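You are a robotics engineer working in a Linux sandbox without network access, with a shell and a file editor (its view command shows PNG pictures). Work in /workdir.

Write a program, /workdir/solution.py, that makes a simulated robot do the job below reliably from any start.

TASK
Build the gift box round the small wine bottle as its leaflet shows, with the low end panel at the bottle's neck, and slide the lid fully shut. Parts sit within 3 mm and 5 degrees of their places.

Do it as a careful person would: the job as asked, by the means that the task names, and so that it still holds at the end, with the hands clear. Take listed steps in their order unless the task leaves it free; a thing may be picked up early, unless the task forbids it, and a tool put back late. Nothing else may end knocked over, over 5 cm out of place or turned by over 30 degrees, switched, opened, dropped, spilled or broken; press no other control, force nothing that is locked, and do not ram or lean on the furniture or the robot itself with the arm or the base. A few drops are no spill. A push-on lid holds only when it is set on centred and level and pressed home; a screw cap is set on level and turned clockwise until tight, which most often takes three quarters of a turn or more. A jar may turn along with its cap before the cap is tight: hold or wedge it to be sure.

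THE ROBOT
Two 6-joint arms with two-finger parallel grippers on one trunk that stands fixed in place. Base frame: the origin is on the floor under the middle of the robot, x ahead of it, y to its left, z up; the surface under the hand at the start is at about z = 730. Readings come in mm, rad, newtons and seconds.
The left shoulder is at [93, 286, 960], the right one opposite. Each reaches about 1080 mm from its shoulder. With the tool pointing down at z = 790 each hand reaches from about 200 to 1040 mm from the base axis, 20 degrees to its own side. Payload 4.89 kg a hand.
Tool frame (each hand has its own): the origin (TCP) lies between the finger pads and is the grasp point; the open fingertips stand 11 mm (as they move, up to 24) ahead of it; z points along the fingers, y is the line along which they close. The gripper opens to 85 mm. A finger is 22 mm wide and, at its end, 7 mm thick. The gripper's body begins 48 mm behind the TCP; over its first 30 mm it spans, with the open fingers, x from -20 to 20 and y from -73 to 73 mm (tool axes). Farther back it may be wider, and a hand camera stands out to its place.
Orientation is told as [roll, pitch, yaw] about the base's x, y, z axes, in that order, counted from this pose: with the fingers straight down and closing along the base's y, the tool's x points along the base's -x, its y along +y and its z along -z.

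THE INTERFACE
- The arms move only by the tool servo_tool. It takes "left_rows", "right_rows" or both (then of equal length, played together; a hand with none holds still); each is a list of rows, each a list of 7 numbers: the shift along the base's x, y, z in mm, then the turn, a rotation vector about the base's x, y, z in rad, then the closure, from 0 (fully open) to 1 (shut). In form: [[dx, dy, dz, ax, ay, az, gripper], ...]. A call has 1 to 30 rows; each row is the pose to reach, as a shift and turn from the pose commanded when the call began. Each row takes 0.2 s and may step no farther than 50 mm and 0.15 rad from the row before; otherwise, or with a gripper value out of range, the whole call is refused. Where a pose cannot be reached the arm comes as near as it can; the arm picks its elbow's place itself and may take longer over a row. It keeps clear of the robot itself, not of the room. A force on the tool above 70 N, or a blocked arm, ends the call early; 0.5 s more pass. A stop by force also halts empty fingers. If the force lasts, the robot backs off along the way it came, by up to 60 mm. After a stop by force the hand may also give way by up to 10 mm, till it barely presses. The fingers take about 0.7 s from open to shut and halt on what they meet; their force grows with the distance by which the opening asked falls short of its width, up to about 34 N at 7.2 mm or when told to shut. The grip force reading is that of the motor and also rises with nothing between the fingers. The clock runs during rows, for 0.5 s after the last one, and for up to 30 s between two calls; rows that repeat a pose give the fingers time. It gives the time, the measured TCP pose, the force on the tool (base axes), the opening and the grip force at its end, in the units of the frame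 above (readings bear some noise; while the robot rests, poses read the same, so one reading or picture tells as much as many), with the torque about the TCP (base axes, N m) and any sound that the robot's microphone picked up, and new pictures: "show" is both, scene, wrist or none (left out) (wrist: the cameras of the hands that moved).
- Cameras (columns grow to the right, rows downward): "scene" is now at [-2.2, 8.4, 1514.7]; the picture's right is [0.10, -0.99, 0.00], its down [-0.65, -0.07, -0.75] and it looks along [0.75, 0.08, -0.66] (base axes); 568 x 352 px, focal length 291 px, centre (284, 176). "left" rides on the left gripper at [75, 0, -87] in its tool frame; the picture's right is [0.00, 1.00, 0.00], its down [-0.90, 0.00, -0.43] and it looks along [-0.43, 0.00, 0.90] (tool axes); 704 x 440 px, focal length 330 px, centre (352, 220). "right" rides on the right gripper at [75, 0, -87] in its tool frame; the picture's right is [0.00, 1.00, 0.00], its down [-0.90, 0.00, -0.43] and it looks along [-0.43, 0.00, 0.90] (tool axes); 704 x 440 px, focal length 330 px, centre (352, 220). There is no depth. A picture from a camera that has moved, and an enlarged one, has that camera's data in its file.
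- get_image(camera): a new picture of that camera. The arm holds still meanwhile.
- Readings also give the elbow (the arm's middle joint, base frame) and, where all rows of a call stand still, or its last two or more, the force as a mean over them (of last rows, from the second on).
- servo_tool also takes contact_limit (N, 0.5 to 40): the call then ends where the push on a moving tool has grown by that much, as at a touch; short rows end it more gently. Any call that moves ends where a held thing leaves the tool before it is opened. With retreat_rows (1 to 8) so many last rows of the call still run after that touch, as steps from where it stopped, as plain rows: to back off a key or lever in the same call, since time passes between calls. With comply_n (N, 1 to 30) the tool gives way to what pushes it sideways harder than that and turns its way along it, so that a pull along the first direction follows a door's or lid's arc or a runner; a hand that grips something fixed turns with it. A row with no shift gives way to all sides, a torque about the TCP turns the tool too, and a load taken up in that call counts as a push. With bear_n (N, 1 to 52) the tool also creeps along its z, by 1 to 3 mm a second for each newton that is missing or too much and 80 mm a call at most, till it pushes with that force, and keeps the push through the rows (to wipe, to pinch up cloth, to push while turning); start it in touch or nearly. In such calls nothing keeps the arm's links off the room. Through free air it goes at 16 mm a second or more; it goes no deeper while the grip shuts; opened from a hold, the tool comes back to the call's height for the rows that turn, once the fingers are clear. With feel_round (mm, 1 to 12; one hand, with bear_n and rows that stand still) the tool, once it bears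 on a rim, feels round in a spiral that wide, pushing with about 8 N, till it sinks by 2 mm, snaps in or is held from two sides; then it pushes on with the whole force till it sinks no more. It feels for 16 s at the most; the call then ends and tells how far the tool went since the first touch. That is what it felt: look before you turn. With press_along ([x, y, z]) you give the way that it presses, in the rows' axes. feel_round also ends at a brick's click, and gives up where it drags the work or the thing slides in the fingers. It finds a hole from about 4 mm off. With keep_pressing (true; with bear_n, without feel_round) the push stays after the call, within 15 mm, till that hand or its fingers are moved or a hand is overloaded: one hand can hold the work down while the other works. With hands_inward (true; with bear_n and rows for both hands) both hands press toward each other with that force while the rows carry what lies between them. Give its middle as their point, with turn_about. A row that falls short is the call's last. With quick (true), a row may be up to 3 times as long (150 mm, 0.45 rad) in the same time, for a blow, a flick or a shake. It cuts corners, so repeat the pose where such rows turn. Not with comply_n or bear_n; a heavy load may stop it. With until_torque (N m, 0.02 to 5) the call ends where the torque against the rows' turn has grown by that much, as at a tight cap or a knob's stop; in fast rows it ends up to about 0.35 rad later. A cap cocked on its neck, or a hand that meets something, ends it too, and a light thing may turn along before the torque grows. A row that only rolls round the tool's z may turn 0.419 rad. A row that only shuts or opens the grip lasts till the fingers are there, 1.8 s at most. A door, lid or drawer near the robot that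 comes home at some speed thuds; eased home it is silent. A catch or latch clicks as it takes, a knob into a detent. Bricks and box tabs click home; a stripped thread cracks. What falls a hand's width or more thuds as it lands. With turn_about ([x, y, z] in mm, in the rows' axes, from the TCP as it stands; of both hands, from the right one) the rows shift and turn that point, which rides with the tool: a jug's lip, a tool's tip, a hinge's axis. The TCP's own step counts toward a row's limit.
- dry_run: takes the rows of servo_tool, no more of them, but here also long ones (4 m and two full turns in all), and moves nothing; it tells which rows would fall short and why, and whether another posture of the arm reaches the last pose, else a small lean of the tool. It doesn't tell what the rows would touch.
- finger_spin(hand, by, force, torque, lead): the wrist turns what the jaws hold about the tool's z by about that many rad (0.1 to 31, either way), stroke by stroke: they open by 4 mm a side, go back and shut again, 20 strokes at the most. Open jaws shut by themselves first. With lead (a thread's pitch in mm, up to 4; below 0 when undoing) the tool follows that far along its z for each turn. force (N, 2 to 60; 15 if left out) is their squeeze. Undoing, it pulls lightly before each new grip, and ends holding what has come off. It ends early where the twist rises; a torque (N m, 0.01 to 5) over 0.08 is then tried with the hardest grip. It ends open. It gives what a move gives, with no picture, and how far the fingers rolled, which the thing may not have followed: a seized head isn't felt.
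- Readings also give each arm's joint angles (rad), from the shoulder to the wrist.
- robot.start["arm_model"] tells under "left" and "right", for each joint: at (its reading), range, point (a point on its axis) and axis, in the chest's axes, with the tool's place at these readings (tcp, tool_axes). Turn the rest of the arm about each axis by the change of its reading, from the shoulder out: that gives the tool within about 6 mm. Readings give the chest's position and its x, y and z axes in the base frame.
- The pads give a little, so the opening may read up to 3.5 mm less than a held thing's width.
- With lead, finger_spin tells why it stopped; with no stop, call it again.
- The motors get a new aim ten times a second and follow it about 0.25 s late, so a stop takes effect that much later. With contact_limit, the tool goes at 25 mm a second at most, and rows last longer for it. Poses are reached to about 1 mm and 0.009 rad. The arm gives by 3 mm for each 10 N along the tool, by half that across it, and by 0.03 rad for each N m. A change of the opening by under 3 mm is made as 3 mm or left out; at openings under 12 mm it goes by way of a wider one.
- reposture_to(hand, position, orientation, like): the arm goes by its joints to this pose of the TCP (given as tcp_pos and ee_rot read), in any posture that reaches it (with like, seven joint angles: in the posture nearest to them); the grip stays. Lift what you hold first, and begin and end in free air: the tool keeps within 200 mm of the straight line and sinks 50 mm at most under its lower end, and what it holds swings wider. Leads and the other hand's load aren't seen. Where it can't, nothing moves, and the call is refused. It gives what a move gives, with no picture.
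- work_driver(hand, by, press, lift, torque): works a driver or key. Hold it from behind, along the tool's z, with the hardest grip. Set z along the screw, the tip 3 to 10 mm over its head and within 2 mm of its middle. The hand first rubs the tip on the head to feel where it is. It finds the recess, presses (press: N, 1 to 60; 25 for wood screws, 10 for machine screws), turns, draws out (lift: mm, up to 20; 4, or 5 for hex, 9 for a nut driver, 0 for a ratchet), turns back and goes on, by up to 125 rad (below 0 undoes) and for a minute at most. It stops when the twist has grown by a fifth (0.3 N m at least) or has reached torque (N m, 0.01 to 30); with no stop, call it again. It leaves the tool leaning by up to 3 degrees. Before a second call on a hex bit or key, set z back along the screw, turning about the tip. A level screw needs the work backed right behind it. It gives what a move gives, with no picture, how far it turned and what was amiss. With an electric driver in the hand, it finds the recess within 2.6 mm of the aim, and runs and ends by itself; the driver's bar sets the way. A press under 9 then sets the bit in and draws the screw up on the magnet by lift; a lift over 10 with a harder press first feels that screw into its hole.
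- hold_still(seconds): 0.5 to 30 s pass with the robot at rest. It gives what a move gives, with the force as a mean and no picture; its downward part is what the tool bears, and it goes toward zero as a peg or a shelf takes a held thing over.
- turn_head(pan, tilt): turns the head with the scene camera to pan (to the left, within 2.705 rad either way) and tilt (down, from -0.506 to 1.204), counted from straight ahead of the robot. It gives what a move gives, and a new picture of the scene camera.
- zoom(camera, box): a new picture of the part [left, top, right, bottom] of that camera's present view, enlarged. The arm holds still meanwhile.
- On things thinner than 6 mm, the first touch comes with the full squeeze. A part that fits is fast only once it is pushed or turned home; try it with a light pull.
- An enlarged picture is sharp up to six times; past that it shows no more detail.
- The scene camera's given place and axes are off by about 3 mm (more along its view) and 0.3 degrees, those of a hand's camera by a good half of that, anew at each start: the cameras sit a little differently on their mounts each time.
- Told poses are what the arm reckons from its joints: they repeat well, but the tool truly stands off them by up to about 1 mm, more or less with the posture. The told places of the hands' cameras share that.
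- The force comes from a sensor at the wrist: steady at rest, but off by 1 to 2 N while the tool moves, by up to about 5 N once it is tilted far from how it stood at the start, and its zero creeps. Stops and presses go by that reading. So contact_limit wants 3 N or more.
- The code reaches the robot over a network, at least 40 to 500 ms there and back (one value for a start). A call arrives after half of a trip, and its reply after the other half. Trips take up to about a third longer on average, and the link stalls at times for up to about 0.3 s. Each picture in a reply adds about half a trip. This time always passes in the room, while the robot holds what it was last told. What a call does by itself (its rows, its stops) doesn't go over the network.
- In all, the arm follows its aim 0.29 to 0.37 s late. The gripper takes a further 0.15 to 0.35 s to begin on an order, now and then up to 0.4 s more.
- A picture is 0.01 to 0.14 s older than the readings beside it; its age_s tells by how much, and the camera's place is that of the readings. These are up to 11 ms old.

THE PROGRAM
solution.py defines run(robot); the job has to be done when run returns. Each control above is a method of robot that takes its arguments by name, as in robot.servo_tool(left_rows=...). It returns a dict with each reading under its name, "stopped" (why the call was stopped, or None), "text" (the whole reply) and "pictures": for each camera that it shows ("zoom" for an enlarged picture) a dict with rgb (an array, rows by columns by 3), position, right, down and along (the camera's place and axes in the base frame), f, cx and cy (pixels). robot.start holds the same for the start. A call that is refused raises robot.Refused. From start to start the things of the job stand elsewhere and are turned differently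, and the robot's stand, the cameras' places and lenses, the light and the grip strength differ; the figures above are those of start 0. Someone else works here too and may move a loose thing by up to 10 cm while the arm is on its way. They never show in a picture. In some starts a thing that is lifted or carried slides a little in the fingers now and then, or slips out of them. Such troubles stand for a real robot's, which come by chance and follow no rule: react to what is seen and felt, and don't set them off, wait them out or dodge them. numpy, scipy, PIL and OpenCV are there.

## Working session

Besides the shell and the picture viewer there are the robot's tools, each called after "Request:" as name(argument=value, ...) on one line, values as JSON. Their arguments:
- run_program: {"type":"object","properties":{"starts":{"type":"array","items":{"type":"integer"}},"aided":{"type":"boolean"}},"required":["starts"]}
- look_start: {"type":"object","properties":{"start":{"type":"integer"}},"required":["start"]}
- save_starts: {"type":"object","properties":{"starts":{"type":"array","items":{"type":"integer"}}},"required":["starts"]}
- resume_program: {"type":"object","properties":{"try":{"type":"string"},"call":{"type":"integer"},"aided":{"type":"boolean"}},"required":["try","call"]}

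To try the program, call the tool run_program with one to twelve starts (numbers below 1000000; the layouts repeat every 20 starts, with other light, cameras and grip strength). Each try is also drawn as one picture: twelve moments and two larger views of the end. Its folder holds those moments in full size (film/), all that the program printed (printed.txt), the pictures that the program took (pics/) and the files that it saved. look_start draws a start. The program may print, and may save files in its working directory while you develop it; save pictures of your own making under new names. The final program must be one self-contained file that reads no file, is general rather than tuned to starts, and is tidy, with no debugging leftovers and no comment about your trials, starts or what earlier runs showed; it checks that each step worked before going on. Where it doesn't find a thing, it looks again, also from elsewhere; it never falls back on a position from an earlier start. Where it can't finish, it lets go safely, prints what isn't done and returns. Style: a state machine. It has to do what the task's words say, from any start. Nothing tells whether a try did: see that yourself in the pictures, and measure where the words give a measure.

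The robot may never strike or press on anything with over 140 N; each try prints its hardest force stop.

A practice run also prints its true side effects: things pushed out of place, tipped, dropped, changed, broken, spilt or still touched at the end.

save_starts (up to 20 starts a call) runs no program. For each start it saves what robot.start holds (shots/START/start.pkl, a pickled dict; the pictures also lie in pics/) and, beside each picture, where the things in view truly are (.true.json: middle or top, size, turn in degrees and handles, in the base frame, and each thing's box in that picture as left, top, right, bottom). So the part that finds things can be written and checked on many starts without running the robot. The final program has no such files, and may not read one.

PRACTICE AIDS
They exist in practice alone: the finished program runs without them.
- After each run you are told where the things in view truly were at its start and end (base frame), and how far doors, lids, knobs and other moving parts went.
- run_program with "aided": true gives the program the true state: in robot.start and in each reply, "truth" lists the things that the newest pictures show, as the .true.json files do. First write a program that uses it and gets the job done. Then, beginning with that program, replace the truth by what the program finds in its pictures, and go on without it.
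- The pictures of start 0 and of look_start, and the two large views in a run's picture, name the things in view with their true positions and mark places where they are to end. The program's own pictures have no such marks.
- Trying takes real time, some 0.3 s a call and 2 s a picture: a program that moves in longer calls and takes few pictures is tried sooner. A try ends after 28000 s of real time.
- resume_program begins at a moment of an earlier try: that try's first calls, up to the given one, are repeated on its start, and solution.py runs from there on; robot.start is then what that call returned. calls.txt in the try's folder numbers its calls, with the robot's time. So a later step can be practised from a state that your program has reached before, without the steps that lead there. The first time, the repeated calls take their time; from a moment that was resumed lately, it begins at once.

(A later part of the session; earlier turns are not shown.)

```bash
cd /workdir; cat solution.py; ls dev dev/src; wc -l dev/src/*.py; ls runs | tail -20; cat dev/build.sh; cat dev/logged.py
```

```text
import sys; sys.path.insert(0,'/workdir/dev'); import logged
def run(robot): logged.run(robot, lambda job,n: job.setbacks[job.step]>7, drops=logged.dropper(3))
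dev:
__pycache__
brief.py
build.sh
cal.py
core.py
cpl.py
dbg.py
dd.py
dropped.pkl
drops.py
ed.py
ex.py
geo.py
js.py
ld.py
lg.sh
log.txt
logged.py
mont.py
ov.py
replay.py
shim.py
src
st.py
t10.py
t11.py
t12.py
t13.py
t14.py
t15.py
t16.py
t17.py
t18.py
t19.py
t2.py
t20.py
t21.py
t22.py
t23.py
t24.py
t25.py
t26.py
t3.py
t4.py
t5.py
t6.py
t7.py
t8.py
t9.py
t_cal.py

dev/src:
a_geometry.py
b_models.py
c_vision.py
d_arm.py
e_bench.py
f_planner.py
g_job.py
i_finder.py
   175 dev/src/a_geometry.py
   274 dev/src/b_models.py
   235 dev/src/c_vision.py
   240 dev/src/d_arm.py
   266 dev/src/e_bench.py
   307 dev/src/f_planner.py
   494 dev/src/g_job.py
   158 dev/src/i_finder.py
  2149 total
030_start20
030_start21
030_start23
030_start24
030_start26
030_start28
030_start29
030_start30
030_start32
030_start35
030_start38
030_start47
031_start100
031_start101
031_start102
031_start103
031_start104
031_start105
031_start106
031_start107
#!/bin/bash
cd /workdir/dev/src; cat a_*.py b_*.py c_*.py d_*.py i_*.py e_*.py f_*.py g_*.py > /workdir/dev/core.py
"""dev only: logs states and measurements, saves overlays and checkpoints"""
import sys,pickle,time,os,copy; sys.path.insert(0,'/workdir/dev')
import core
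from dbg import *
np.set_printoptions(precision=1,suppress=True,linewidth=200)
LOG=[];N=[0];JOB=[None]
def log(*a):
    with open('log.txt','a') as f: print(*a,file=f)
class Tap:
    def __init__(s,r): s.r=r;s.start=r.start;s.Refused=r.Refused;s.n=0;s.t=0;s.truth=None
    def __getattr__(s,k):
        f=getattr(s.r,k)
        def g(**kw):
            out=f(**kw);s.n+=1;s.t=out.get('t',s.t)
            if out.get('truth'): s.truth=out['truth']
            if out.get('stopped') or 'heard' in out['text'] or 'out of reach' in out['text']:
                log('   !',s.n,str(out.get('stopped'))[:120],[l[:80] for l in out['text'].split('\n') if 'heard' in l or 'reach' in l])
            if k=='hold_still': log('     w',*[(out[a+'_ft_force'][2],out.get(a+'_mean force',[0,0,'-'])[2]) for a in ('left','right')])
            if 'contact_limit' in kw:
                a='left' if 'left_rows' in kw else 'right';log('     f',np.array(out[a+'_tcp_pos']),np.array(out[a+'_ft_force']),np.array(out[a+'_wrist_torque'])*100)
            return out
        return g
def keep(tag,views,bodies,bench):
    N[0]+=1
    ims=[]
    for v in views:
        c=around(v,bodies[:1],25);sc=min(3,max(1,420/max(c[2]-c[0],c[3]-c[1],1)))
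        ims.append(overlay(v,bodies,bench.bodies,sc,c,1.5))
    try: sheet(ims,f'm{N[0]:03d}_{tag}.jpg',sum(i.shape[1]+4 for i in ims))
    except Exception as e: pass
def dump(tag,views,args,bench):
    vs=[]
    for v in views:
        w=copy.copy(v);w.image=cv2.imencode('.png',np.clip(v.image+.5,0,255).astype(np.uint8))[1];vs.append(w)
    B=[(b.kind.name if hasattr(b,'kind') else None,b.pose,getattr(b,'step',None)) for b in bench.bodies]
    pickle.dump((vs,B,args),open(f'm{N[0]+1:03d}_{tag}.pkl','wb'))
def wrap(name,pick):
    f=getattr(Bench,name)
    def g(self,views,*a,**k):
        if getattr(self,'quiet',0): return f(self,views,*a,**k)
        body=pick(self,*a);before=body.pose;mid=body.middle
        if name=='measure_seated' and JOB[0].plan and body is not JOB[0].plan.part:
            r=f(self,views,*a,**k);d=body.middle-mid;t=turn_between(before,body.pose)
            if np.linalg.norm(d)>1.3 or np.linalg.norm(t)>1.6 or r<.6:
                dump('old',views,(self.bodies.index(body),None),self);keep('old',views,[body],self);log('  ',N[0],'old',body.step,'d',d,t,round(r,2))
            return r
        dump(name[8:],views,(self.bodies.index(body) if body in self.bodies else None,a[0].pose if name=='measure_held' else None),self) if name!='measure_box' else None
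        t=time.time();r=f(self,views,*a,**k)
        sup=[round(float(self.support([v],body)),2) for v in views]
        if name!='measure_box': keep(name[8:],views,[body]+[b for b in self.box if b is not body],self)
        log('  ',N[0],name[8:],'d',body.middle-mid,turn_between(before,body.pose),'sup',sup,round(r,2) if np.isscalar(r) else vec(r)*[1,1,1,10,10,10] if r is not None else '','at',body.middle,f'{time.time()-t:.1f}s')
        return r
    setattr(Bench,name,g)
for n,p in (('measure_kit',lambda s,*a:s.floor),('measure_head',lambda s,*a:s.floor),('measure_box',lambda s:s.floor),('measure_loose',lambda s,p,*a:p),('measure_seated',lambda s,p:p),('measure_freely',lambda s,p,*a:p),('measure_held',lambda s,a:a.load)): wrap(n,p)
_loc=Bench.locate
def locate(self,views,lost,*a):
    kind=lost.kind;dump('locate',views,(kind.name,lost.pose),self)
    self.quiet=1;t=time.time();res=_loc(self,views,lost,*a);r=res[::-1];self.quiet=0
    if r[0]: keep('locate',views,[r[0]],self)
    else: N[0]+=1
    log('  ',N[0],'locate',len(views),kind.name,r[0] and f'{r[0].middle} {r[0].pose[:3,2]} {heading(r[0].pose[:3,0]):.0f}',round(r[1],2),f'{time.time()-t:.1f}s');return res
Bench.locate=locate
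_fo=Arm.follow
def follow(self,poses,**o):
    before=self.aim;r=_fo(self,poses,**o)
    if not r: log('      e',self.name[0],int(apart(before,self.aim)[0]),'slow' if o else 'fast',np.round(self.pose[:3,3]-self.aim[:3,3],2).tolist(),np.round(turn_between(self.aim,self.pose),2).tolist())
    return r
Arm.follow=follow
_si=Arm.sight
def sight(self,p):
    _si(self,p);log('      b',self.name[0],np.round(self.bias,2).tolist(),int(heading(self.pose[:3,0])),np.round(self.pose[:3,3]-getattr(self,'aim',self.pose)[:3,3],2).tolist(),np.round(turn_between(getattr(self,'aim',self.pose),self.pose),2).tolist())
Arm.sight=sight
STATES='survey calibrate choose search approach grip lift offer take_over carry align insert release inspect recover finish review find_grooves give_up lay_nose shove'.split()
KINDS={k.name:k for k,_ in STEPS}
def save(job,n):
    b,c=job.bench,job.cameras;o=copy.copy(c.whole['scene']);o.image=None
    pickle.dump(dict(board=b.board.pose,floor=b.floor.pose,parts=[(p.kind.name,p.pose,p.step) for p in b.parts],missing=[(p.kind.name,p.pose) for p in b.missing],doubted=[b.parts.index(p) for p in b.doubted],
        mounts=c.mounts,gains=c.gains,overview=o,arms=[(a.bias,a.asked,a.aim) for a in job.arms]),open(f'cp{n}.pkl','wb'))
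def restore(robot,path):
    d=pickle.load(open(path,'rb'))
    run=os.path.dirname(path);st=pickle.load(open(run+'/start.pkl','rb'));now=robot.start
    tap=Tap(robot);tap.start=st;job=Job(tap);tap.start={**st,**{k:v for k,v in now.items() if k!='pictures'}}
    b=job.bench=Bench(d['board']);b.floor.pose=d['floor'];b.parts=[];job.planner=Planner(b,job.arms)
    for n,p,s in d['parts']: q=Part(KINDS[n],p);q.step=s;b.parts.append(q)
    b.missing=[Part(KINDS[n],x) for n,x in d['missing']];b.doubted=[b.parts[i] for i in d.get('doubted',[])];c=job.cameras
    c.mounts,c.gains,c.whole['scene']=d['mounts'],d['gains'],d['overview']
    for a,(bias,asked,*aim) in zip(job.arms,d['arms']): a.bias=bias;a.sightings=10;a.asked=asked;a.read(tap.start);a.aim=aim[0] if aim else a.pose
    job.survey=job.choose;job.calibrated=True;tap.n=int(path.split('/cp')[1][:-4])
    pickle.dump(st,open('start.pkl','wb'))
    return tap,job
RNG=[None]
def force_drop(job,tap,far=None):
    arm=job.plan.arm;rng=RNG[0];part=arm.load
    goal=job.bench.seat(job.step,part.kind.entries[0]+HOVER_GAP)@inverse(arm.hold)
    rows=job.planner.way(arm,goal) or [arm.aim];k=max(1,int(len(rows)*rng.uniform(.1,.95)))
    if k>20: arm.follow(rows[:k-5]);rows=rows[k-5:];k=5
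    rows=rows[:k+2];cl=1-(arm.opening+9)/85
    R=[[*(p[:3,3]-arm.aim[:3,3]),*np.radians(turn_between(arm.aim,p)),1.0 if i<k-2 else max(cl,0)] for i,p in enumerate(rows+rows[-1:]*3)]
    r=arm.robot.servo_tool(**{arm.name+'_rows':np.array(R).tolist()},show='none');arm.read(r);arm.aim=rows[-1] if not r['stopped'] else arm.pose
    log('   FORCED DROP',part.kind.name,k,placed(inverse(job.bench.board.pose),part.middle))
    arm.asked=0.0
    job.move(arm,[arm.aim]*5)
    raise Setback('forced drop did not fall')
def dropper(count,choices=(0,1,2,3,4,5,7,8,9,10)):
    todo=[]
    def f(job):
        if not todo: todo.append(set(RNG[0].choice(choices,count,replace=False).tolist()))
        if job.step in todo[0]: todo[0].remove(job.step);return True
    return f
def run(robot,stop=None,cp=None,drops=None,seed=0):
    if cp: tap,job=restore(robot,cp)
    else:
        tap=Tap(robot);job=Job(tap);pickle.dump(dict(robot.start),open('start.pkl','wb'))
    t0=time.time();JOB[0]=job;RNG[0]=np.random.default_rng(seed+int(np.sum(tap.start['pictures']['scene']['rgb'])))
    def w(n):
        f=getattr(job,n)
        def g():
            if stop and stop(job,n): return None
            log(f'{n} step {job.step} call {tap.n} t {tap.t:.0f} real {time.time()-t0:.0f}')
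            if n=='choose': save(job,tap.n)
            if n in('choose','insert','find_grooves','finish') and tap.truth:
                log('   T',*[f"{t['name'].split()[-1]}{t['centre']}y{t['yaw']}t{t['tilt']}" for t in tap.truth if 'wine bottle' in t['name'] or 'floor' in t['name']])
            try:
                if n=='carry' and drops and drops(job): force_drop(job,tap)
                r=f()
            except (Setback,robot.Refused) as e: log('  SETBACK',e);raise
            if n=='choose' and r and r.__name__ in('approach','shove') and job.plan.grasp:
                p=job.plan;log('   plan',p.part.kind.name,p.arm.name,'cost',round(p.cost,1),p.grasp.pose[:3,3],p.grasp.pose[:3,2],'w',p.grasp.width,p.opening,p.direct,p.shove if p.shove is not None else '')
            if n=='insert': log('   short',round(job.short,1))
            if n=='grip': log('   opening',job.plan.arm.opening)
            if n=='inspect': pass
            return r
        g.__name__=n;setattr(job,n,g)
    for n in STATES:
        if hasattr(job,n): w(n)
    job.run();print('setbacks',job.setbacks,'real',round(time.time()-t0))
```

```bash
cd /workdir/dev; cat src/g_job.py
```

```text
# ---------------------------------------------------------------------------- the job

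MOST_SETBACKS = 20
LID_NOSE_LAID = 207.0
NUDGES = 0.9 * np.array([(0, 0), (0, 1), (0, -1), (1, 0), (-1, 0), (0, 2), (0, -2), (1, 1), (-1, -1), (1, -1), (-1, 1)])
DIPS = (2.5, 4.5)


class Job:
    """A state machine: each state is a method that does its work and returns the next state."""

    def __init__(self, robot):
        self.robot = robot
        self.arms = [Arm(robot, 'left'), Arm(robot, 'right')]
        self.cameras = Cameras(robot, self.arms)
        self.bench = self.planner = self.plan = None
        self.calibrated = False
        self.step = 0
        self.short, self.nudge = 0.0, np.zeros(3)
        self.fumbles = 0
        self.setbacks = [0] * (len(STEPS) + 1)

    def run(self):
        state = self.survey
        while state:
            try:
                state = state()
            except (Setback, self.robot.Refused) as setback:
                print('Setback:', setback)
                self.setbacks[self.step] += getattr(setback, 'weight', 1)
                state = self.recover if self.setbacks[self.step] <= MOST_SETBACKS else self.give_up

    # ------------------------------------------------------------------------ shared moves

    def other(self, arm):
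        return self.arms[arm is self.arms[0]]

    def parking(self, arm):
        """Where an idle hand waits: out of the way, with its camera turned to the box."""
        return level(*(arm.base + (490, arm.side * 90, 190)), -arm.side * 65) @ frame(turn=-32 * Y) @ TOOL_DOWN

    def move(self, arm, rows, **options):
        """Runs rows and tells why they stopped, if they did; a lost load is a setback."""
        stopped = arm.follow(rows, **options)
        if arm.load and (stopped or arm.opening < 3):
            arm.set_opening(0)
            if arm.opening < 3:
                part = arm.load
                arm.carry(None)
                self.bench.lose(part)
                raise Setback('the %s has slipped out of the fingers' % part.kind.name)
        return stopped

    def travel(self, arm, goal):
        rows = self.planner.way(arm, goal)
        if rows is None:
            raise Setback('no way is free for the %s arm' % arm.name)
        stopped = self.move(arm, rows)
        if stopped:
            raise Setback(stopped)

    def park(self, arm):
        """Moves a hand aside; one with a load waits low over the table."""
        goal = self.planner.free_place(arm) if arm.load else self.parking(arm)
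        if goal is not None and not is_near(arm.pose, goal, 5, 5):
            self.travel(arm, goal)
        if not arm.load and arm.asked < FULL_OPENING:
            arm.set_opening(FULL_OPENING)

    def let_go(self, arm, wider=10):
        """Opens a hand a little and draws it back along its fingers, as far as there is room."""
        arm.carry(None)
        arm.set_opening(arm.opening + wider)
        obstacles = self.bench.obstacles()
        backs = [back for back in (STAND_OFF, 45) if self.planner.gap(arm, backed(arm.pose, back), arm.opening, obstacles) > 0]
        arm.line(backed(arm.aim, max(backs, default=25)), 12.0)

    def set_down(self, arm):
        """Lowers a load onto a free place and lets it go; it has to be looked for afterwards."""
        part = arm.load
        self.park(arm)
        drop = part.corners[:, 2].min() - TABLE_HEIGHT + 10
        self.move(arm, between(arm.pose, shifted(arm.pose, -drop * Z), 3.0), contact_limit=5)
        self.let_go(arm, 20)
        self.bench.lose(part)

    def look(self, arm, viewpoints):
        """A hand's picture from the first viewpoint that it can get to, in a list that may be empty."""
        for pose in itertools.islice(viewpoints, 8):
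            rows = self.planner.way(arm, pose)
            if rows and not arm.follow(rows):
                return [self.cameras.hand(arm)]
        return []

    def look_at_box(self, arm):
        """Measures the box in pictures from three sides, which also show the part at work."""
        shown = np.concatenate([body.corners for body in (*self.bench.box, self.plan.part)])
        views = self.cameras.all_round(arm, shown)
        if self.bench.measure_box(views) < SEEN:
            self.bench.find_box(self.look_over_table()[:1])
            raise Setback('the box is not where it was', 3)
        return views

    def look_over_table(self):
        corners_of = [[(-200, y - 230, TABLE_TOP), (150, y + 230, 170)] for y in (0, -450, 400)]
        return [self.cameras.zoom('scene', placed(self.bench.board.pose, points)) for points in corners_of]

    def check_posts(self, views):
        """A post that the pictures clearly show pushed over is a setback."""
        for post in (part for part in self.bench.box[1:] if part.kind is POST and not part.askew):
            _, confirmed, sits = self.bench.seating(views, post)
            if self.bench.is_in_sight(views, post) and confirmed > 0.7 and not sits:
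                self.bench.doubted.append(post)
                raise Setback('a corner post has been pushed over')

    def look_around(self, points, distance, count, frame_in=None):
        """Pictures of some points from several sides, enlarged to the points `frame_in` if these are given."""
        arm, views = self.free_hand_for(points.mean(0)), []
        for _ in range(count):
            for view in self.look(arm, self.planner.clearest_viewpoints(arm, points, distance, views)):
                views.append(view if frame_in is None else self.cameras.zoom(arm.name, frame_in))
        return views

    def hints(self, lost):
        """Where a lost part seems to be: to the head, then to a hand that looks from place to place."""
        bench = self.bench
        views = [self.cameras.zoom('scene', padded([lost.middle], 110)), *self.look_over_table()]
        finds = sorted((bench.locate([view], lost) for view in views), key=lambda find: -find[0])
        yield from (part for evidence, part in finds[:2] if evidence > HINTED)
        spots = placed(bench.board.pose, grid((-130, 80, 210), (-500, 500, 200), 0))
        for spot in [lost.middle] + sorted(spots, key=lambda spot: np.linalg.norm(spot - lost.middle)):
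            patch = spot + grid((-60, 60, 20), (-60, 60, 20), 0)
            patch[:, 2] = bench.ground(patch) + 5
            views = self.look_around(patch, 400 if lost.kind is BOTTLE else 300, 2)
            evidence, part = bench.locate(views + [self.cameras.zoom('scene', padded(patch, 80))], lost)
            if evidence > HINTED:
                yield part

    def free_hand_for(self, point):
        """The empty hand that is nearest to a point, with the other one out of its way."""
        arm = min(self.planner.empty_arms, key=lambda arm: np.linalg.norm(arm.base - point))
        self.park(self.other(arm))
        return arm

    # ------------------------------------------------------------------------ states

    def survey(self):
        """Moves the hands aside and finds the kit with the head's camera."""
        for arm in self.arms:
            above = shifted(arm.pose, (self.parking(arm)[2, 3] - arm.pose[2, 3]) * Z)
            arm.follow(between(arm.pose, above) + between(above, self.parking(arm), 40.0))
        for pan, tilt in ((0.0, 0.75), (0.5, 0.75), (-0.5, 0.75), (0.0, 1.1)):
            kit = find_kit(self.cameras.turn_head(pan, tilt))
            if kit is not None:
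                self.bench = Bench(kit)
                self.planner = Planner(self.bench, self.arms)
                return self.calibrate
        raise Setback('the kit is not to be seen')

    def calibrate(self):
        """Finds each camera's error on its mount, from pictures of the kit."""
        bench, cameras = self.bench, self.cameras
        overview = self.look_over_table()
        cameras.balance('scene', overview, bench.floor)
        bench.measure_kit(overview, 24.0)
        kits = []
        for arm in self.arms:
            middle, views = bench.board.pose[:3, 3], []
            for yaws in ((0, 45, -45), (75, 60), (-75, -60)):
                views += self.look(arm, self.planner.viewpoints(arm, middle, 270, yaws))
            views += self.look(arm, self.planner.viewpoints(arm, middle + arm.side * 150 * Y, 340, leans=(15, 30, 45)))
            self.park(arm)
            cameras.balance(arm.name, views, bench.floor)
            cameras.mounts[arm.name] = cameras.mounts[arm.name] @ bench.measure_kit(views, 12.0, (3, 3, 4, 0.4, 0.4, 0.4))
            if bench.support(views, bench.floor) < 0.7:
                raise Setback('the floor is not clear in the pictures')
            kits.append(bench.board.pose)
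        cameras.mounts['scene'] = bench.measure_head(overview, blend(*kits, 0.5))
        self.calibrated = True
        return self.choose

    def choose(self):
        """Takes up the first step of the leaflet that isn't done, and plans it."""
        self.step, self.plan = self.bench.next_step(), None
        if self.bench.missing:
            return self.search
        if self.bench.doubted:
            return self.review
        if self.step == len(STEPS):
            return self.finish
        kind, holders = STEPS[self.step][0], [arm for arm in self.arms if arm.load]
        if holders and holders[0].load.kind is kind:
            self.plan = Plan(0.0, holders[0].load, holders[0])
            self.park(self.other(self.plan.arm))
            return self.carry
        parts = [part for part in self.bench.parts if part.kind is kind and part.step is None]
        parts = [part for part in parts if clearance(part.solids, self.bench.floor.solids) < 10] or parts
        parts.sort(key=lambda part: apart(part.pose, self.bench.seat(self.step))[0])
        in_place = is_near(parts[0].pose, self.bench.seat(self.step), 6, 6)
        for make_plan in (self.planner.plan, self.planner.plan_fetch, self.planner.plan_shove)[:1 if in_place else 3]:
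            plans = [plan for plan in (make_plan(part, self.step) for part in parts) if plan]
            if plans:
                self.plan = min(plans, key=lambda plan: plan.cost + apart(plan.part.pose, self.bench.floor.pose)[0] / 20)
                self.park(self.other(self.plan.arm))
                return self.approach if self.plan.shove is None else self.shove
            if holders:
                self.set_down(holders[0])
                return self.choose
        if in_place:
            parts[0].step, parts[0].askew = self.step, True
            return self.choose
        self.bench.lose(parts[0])
        raise Setback('no hand can get at the %s' % kind.name, 4)

    def search(self):
        """Looks for a missing part; close pictures from several sides have to bear a hint out."""
        bench, lost = self.bench, self.bench.missing[0]
        for arm in self.arms:
            self.park(arm)
        for hint in self.hints(lost):
            for _ in range(3):
                around = np.concatenate([padded([hint.middle], 50), padded(hint.corners, 15)])
                views = self.look_around(hint.corners, 400 if lost.kind is BOTTLE else 270, 3, around)
                evidence, part = bench.locate(views + [self.cameras.zoom('scene', around)], hint)
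                elsewhere, hint = np.linalg.norm(part.middle - hint.middle) > 35, part
                if evidence < HINTED or not elsewhere:
                    break
            if evidence > FOUND:
                bench.missing.remove(lost)
                bench.parts.append(part)
                return self.choose
        raise Setback('the %s is not to be found' % lost.kind.name, MOST_SETBACKS // 2)

    def review(self):
        """Takes a clear look at a built part that was in doubt; if it doesn't sit, it is built in anew."""
        part = self.bench.doubted.pop()
        views = self.look_around(part.corners, 250, 2)
        if self.bench.is_in_sight(views, part):
            self.bench.measure_box(views)
            found, confirmed, sits = self.bench.seating(views, part)
            if not sits:
                part.step, part.pose = None, found
                if confirmed < SEEN:
                    self.bench.lose(part)
                raise Setback('the %s does not sit in its place' % part.kind.name)
        return self.choose

    def shove(self):
        """Pushes a part out of a tight spot with shut fingers; it has to be looked for afterwards."""
        arm, part = self.plan.arm, self.plan.part
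        tool = part.pose @ self.plan.grasp.pose
        arm.set_opening(0)
        self.travel(arm, shifted(tool, STAND_OFF * Z))
        if not arm.line(tool, 4.0, contact_limit=5):
            arm.line(shifted(tool, self.plan.shove + 8 * unit(self.plan.shove)), 5.0, contact_limit=8)
        part.pose = shifted(part.pose, (arm.pose - tool)[:3, 3] * (1, 1, 0))
        clear = shifted(arm.aim, -4 * unit(self.plan.shove))
        arm.follow([clear] + between(clear, shifted(clear, STAND_OFF * Z), 10.0))
        self.bench.lose(part)
        raise Setback('the %s lay in a tight spot' % part.kind.name, 2)

    def approach(self):
        """Brings the open hand before the part and looks where exactly it is now."""
        plan, arm, part = self.plan, self.plan.arm, self.plan.part
        part.pose = expected = part.pose @ level(0, 0, 0, plan.twin)
        arm.asked = plan.opening
        self.travel(arm, backed(part.pose @ plan.grasp.pose, STAND_OFF))
        views = [self.cameras.hand(arm), self.cameras.zoom('scene', part.corners)]
        if self.other(arm).load is part:
            self.bench.measure_freely(views, part, 1.5)
        elif self.bench.measure_loose(views, part) < SEEN:
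            part.pose = expected
            self.bench.lose(part)
            raise Setback('the %s is not where it was' % part.kind.name)
        elif not is_near(expected, part.pose, 8, 8):
            raise Setback('the %s has been moved' % part.kind.name)
        return self.grip

    def grip(self):
        """Feels its way to the part, shuts the fingers and checks their opening."""
        plan, arm, part = self.plan, self.plan.arm, self.plan.part
        tool = part.pose @ plan.grasp.pose
        far, near = backed(tool, 45), backed(tool, 6)
        arm.follow(between(arm.pose, far, 10.0) + between(far, near, 5.0) + between(near, tool, 2.0), contact_limit=8)
        if is_near(arm.pose, tool, 3, 3):
            arm.set_opening(0)
        if arm.asked or abs(arm.opening + 0.7 - plan.grasp.width) > 3:
            self.let_go(arm, plan.opening - arm.opening)
            raise Setback('the fingers have missed the %s' % part.kind.name)
        part.pose = arm.pose @ inverse(plan.grasp.pose)
        arm.carry(part)
        self.fumbles, self.nudge = 0, np.zeros(3)
        if self.other(arm).load is part:
            return self.take_over
        if self.bench.is_engaged(part, self.step):
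            self.short = self.bench.shortfall(part, self.step)
            return self.align
        return self.lift

    def lift(self):
        """Draws the part straight up, till it is clear of its neighbours."""
        arm = self.plan.arm
        obstacles, load = self.planner.surroundings(arm)
        above = shifted(arm.aim, 30 * Z)
        for _ in range(8):
            if self.planner.gap(arm, above, arm.opening, obstacles, load) < WAY_GAP and arm.posture(shifted(above, 10 * Z)):
                above = shifted(above, 10 * Z)
        if self.move(arm, between(arm.aim, above, 5.0), contact_limit=15):
            self.let_go(arm)
            raise Setback('the %s does not come free' % self.plan.part.kind.name)
        return self.carry if self.plan.direct else self.offer

    def offer(self):
        """Holds the part out to the other hand, which can take it as the box needs."""
        arm, part = self.plan.arm, self.plan.part
        for _ in range(3):
            meeting = self.planner.meeting_for(arm, self.step)
            if not meeting:
                raise Setback('the hands cannot pass the %s' % part.kind.name)
            self.travel(arm, meeting[0])
            believed = part.pose
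            self.bench.measure_held(self.cameras.all_round(arm, part.corners), arm)
            if is_near(believed, part.pose, 2.5, 5):
                self.plan = meeting[1]
                return self.approach
        raise Setback('the %s keeps sliding' % part.kind.name)

    def take_over(self):
        giver = self.other(self.plan.arm)
        self.let_go(giver, 14)
        self.park(giver)
        return self.carry

    def carry(self):
        """Brings the part to a short way before where it enters the box."""
        arm = self.plan.arm
        self.short = self.plan.part.kind.entries[0] + HOVER_GAP
        self.travel(arm, self.bench.seat(self.step, self.short) @ inverse(arm.hold))
        return self.align

    def align(self):
        """Measures the box and the part in the fingers, and lines the one up with the other."""
        arm, part = self.plan.arm, self.plan.part
        outside = self.short > part.kind.entries[0]
        for _ in range(4):
            hold, views = arm.hold, self.look_at_box(arm)
            if self.bench.measure_held(views, arm) < SEEN - 0.1:
                raise Setback('the %s is not clear in the pictures' % part.kind.name)
            if part.kind.joint in ('grooves', 'rails'):
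                self.check_posts(views)
            if outside:
                arm.check_aim()
            elif not is_near(hold, arm.hold, 2.5, 1.8):
                raise Setback('the %s has caught and moved in the fingers' % part.kind.name)
            goal = shifted(self.bench.seat(self.step, self.short), self.nudge) @ inverse(arm.hold)
            lined_up = is_near(arm.pose, goal, 4, 2.5)
            if not self.move(arm, between(arm.aim, goal, 5.0), contact_limit=6) and lined_up:
                break
        else:
            raise Setback('the %s does not line up with the box' % part.kind.name)
        if outside and part.kind.joint == 'rails':
            return self.lay_nose
        if outside and part.kind.joint == 'grooves' and self.short < part.kind.pauses[0] + 4:
            return self.find_grooves
        return self.insert

    def find_grooves(self):
        """Dips a panel between the posts, here and there, till nothing bears it up.

        Pushed any farther onto a post's top, it would turn in the fingers and drag the post over.
        """
        arm, kind = self.plan.arm, self.plan.part.kind
        middle = arm.aim
        for nudge in NUDGES:
            self.nudge = self.bench.seat(self.step)[:3, :2] @ nudge
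            pose = above = shifted(middle, self.nudge)
            self.move(arm, [above])
            free = arm.upward_force()
            for short in kind.entries[0] - np.array(DIPS):
                self.move(arm, between(pose, pose := shifted(above, (short - self.short) * Z), 1.5))
                if arm.upward_force() > free + 1.7:
                    break
            else:
                self.short = short
                return self.align
            self.move(arm, between(pose, above, 3.0))
        raise Setback('the %s does not find its grooves' % kind.name)

    def lay_nose(self):
        """Brings the lid in high and lays its nose on the low end panel, level with the rails."""
        arm = self.plan.arm
        raised = shifted(arm.aim, 4.5 * Z)
        over = shifted(raised, (LID_NOSE_LAID - self.short) * self.bench.way_out(self.step))
        if self.move(arm, between(arm.aim, raised) + between(raised, over, 2.0), contact_limit=4):
            raise Setback('the lid does not pass between the posts')
        self.move(arm, between(over, shifted(over, -6.5 * Z), 2.0), contact_limit=4)
        self.short = LID_NOSE_LAID
        return self.insert

    def insert(self):
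        """Moves the part in, slowly wherever it meets the box anew, and stops at any resistance.

        A chamfer that has stopped a part has also guided it, so the push is tried again as long
        as it gains. Not so where a panel enters, which would turn in the fingers, or with the
        lid, which would shove the box.
        """
        arm, part = self.plan.arm, self.plan.part
        last = self.planner.nearest_to_seat(arm, self.step)
        if last is None:
            raise Setback('the %s lies too far askew in the fingers' % part.kind.name)
        pause = max((pause for pause in part.kind.pauses if pause < self.short - 4), default=0)
        end = max(pause, last) - 0.6
        limit, pushes = (4.5, 1) if part.kind is LID or pause else (7, 4)
        self.short = max(self.short, end + 0.6)
        for _ in range(pushes):
            shorts = [self.short]
            while shorts[-1] > end:
                ahead = min(abs(shorts[-1] - entry) for entry in (*part.kind.entries, 0))
                shorts.append(max(end, shorts[-1] - np.clip(ahead / 2, 0.8, 5)))
            rows = [shifted(arm.aim, (short - self.short) * self.bench.way_out(self.step)) for short in shorts[1:]]
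            stopped = self.move(arm, rows, contact_limit=limit)
            self.short = self.bench.shortfall(part, self.step)
            if not stopped or self.short < last + 1.2 or self.short > shorts[0] - 0.6:
                break
        if self.short < last + 3:
            return self.release
        if stopped:
            raise Setback('the %s sticks %.0f mm before its seat' % (part.kind.name, self.short))
        return self.align

    def release(self):
        self.let_go(self.plan.arm, 20 if self.plan.part.kind is BOTTLE else 10)
        return self.inspect

    def inspect(self):
        """Counts the part as built in, and notes each one that the pictures don't show at its seat."""
        views, placed_part = self.look_at_box(self.plan.arm), self.plan.part
        placed_part.step, placed_part.pose = self.step, self.bench.seat(self.step)
        for part in self.bench.box[1:]:
            judged = part is placed_part or not part.askew and self.bench.is_in_sight(views, part)
            if judged and not self.bench.seating(views, part)[2]:
                self.bench.doubted.append(part)
        return self.choose

    def recover(self):
        """Goes on from a setback. A held part is tried again, each time a little aside, and at last set down."""
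        if not self.calibrated:
            return self.survey
        holders = [arm for arm in self.arms if self.plan and arm.load is self.plan.part]
        if not holders:
            return self.choose
        arm, part = holders[0], holders[0].load
        self.plan.arm = arm
        self.fumbles += 1
        short, hover = self.bench.shortfall(part, self.step), part.kind.entries[0] + HOVER_GAP
        at_box = short < hover + 5 and is_near(part.pose, self.bench.seat(self.step, short), 10, 10)
        hopeful = self.fumbles < len(NUDGES) and self.planner.nearest_to_seat(arm, self.step) is not None
        again = hopeful and not self.bench.doubted
        if at_box:
            self.short = min(hover, short + HOVER_GAP) if again else hover
            back = shifted(arm.aim, (self.short - short) * self.bench.way_out(self.step))
            self.move(arm, between(arm.aim, back, 5.0), contact_limit=12)
        self.park(self.other(arm))
        if again:
            self.nudge = self.bench.seat(self.step)[:3, :2] @ NUDGES[self.fumbles if part.kind.joint == 'socket' else 0]
            return self.align if at_box else self.carry
        if not hopeful:
            if self.fumbles <= 3 and self.planner.meeting_for(arm, self.step):
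                return self.offer
            self.set_down(arm)
        self.park(arm)
        return self.choose

    def give_up(self):
        """Sets down what is held, clears the hands away and tells what is left to do."""
        for arm in self.arms if self.calibrated else ():
            with contextlib.suppress(Setback):
                if arm.load:
                    self.set_down(arm)
                self.park(arm)
        built = {part.step for part in self.bench.parts} if self.calibrated else ()
        print('Not built in:', ', '.join(kind.name for step, (kind, _) in enumerate(STEPS) if step not in built))

    def finish(self):
        for arm in self.arms:
            self.park(arm)
        print('The gift box is built and its lid is shut.')
        for part in self.bench.parts:
            if part.askew:
                print('Not done: a %s seems a little out of place, and no hand can get at it.' % part.kind.name)


def run(robot):
    Job(robot).run()
```

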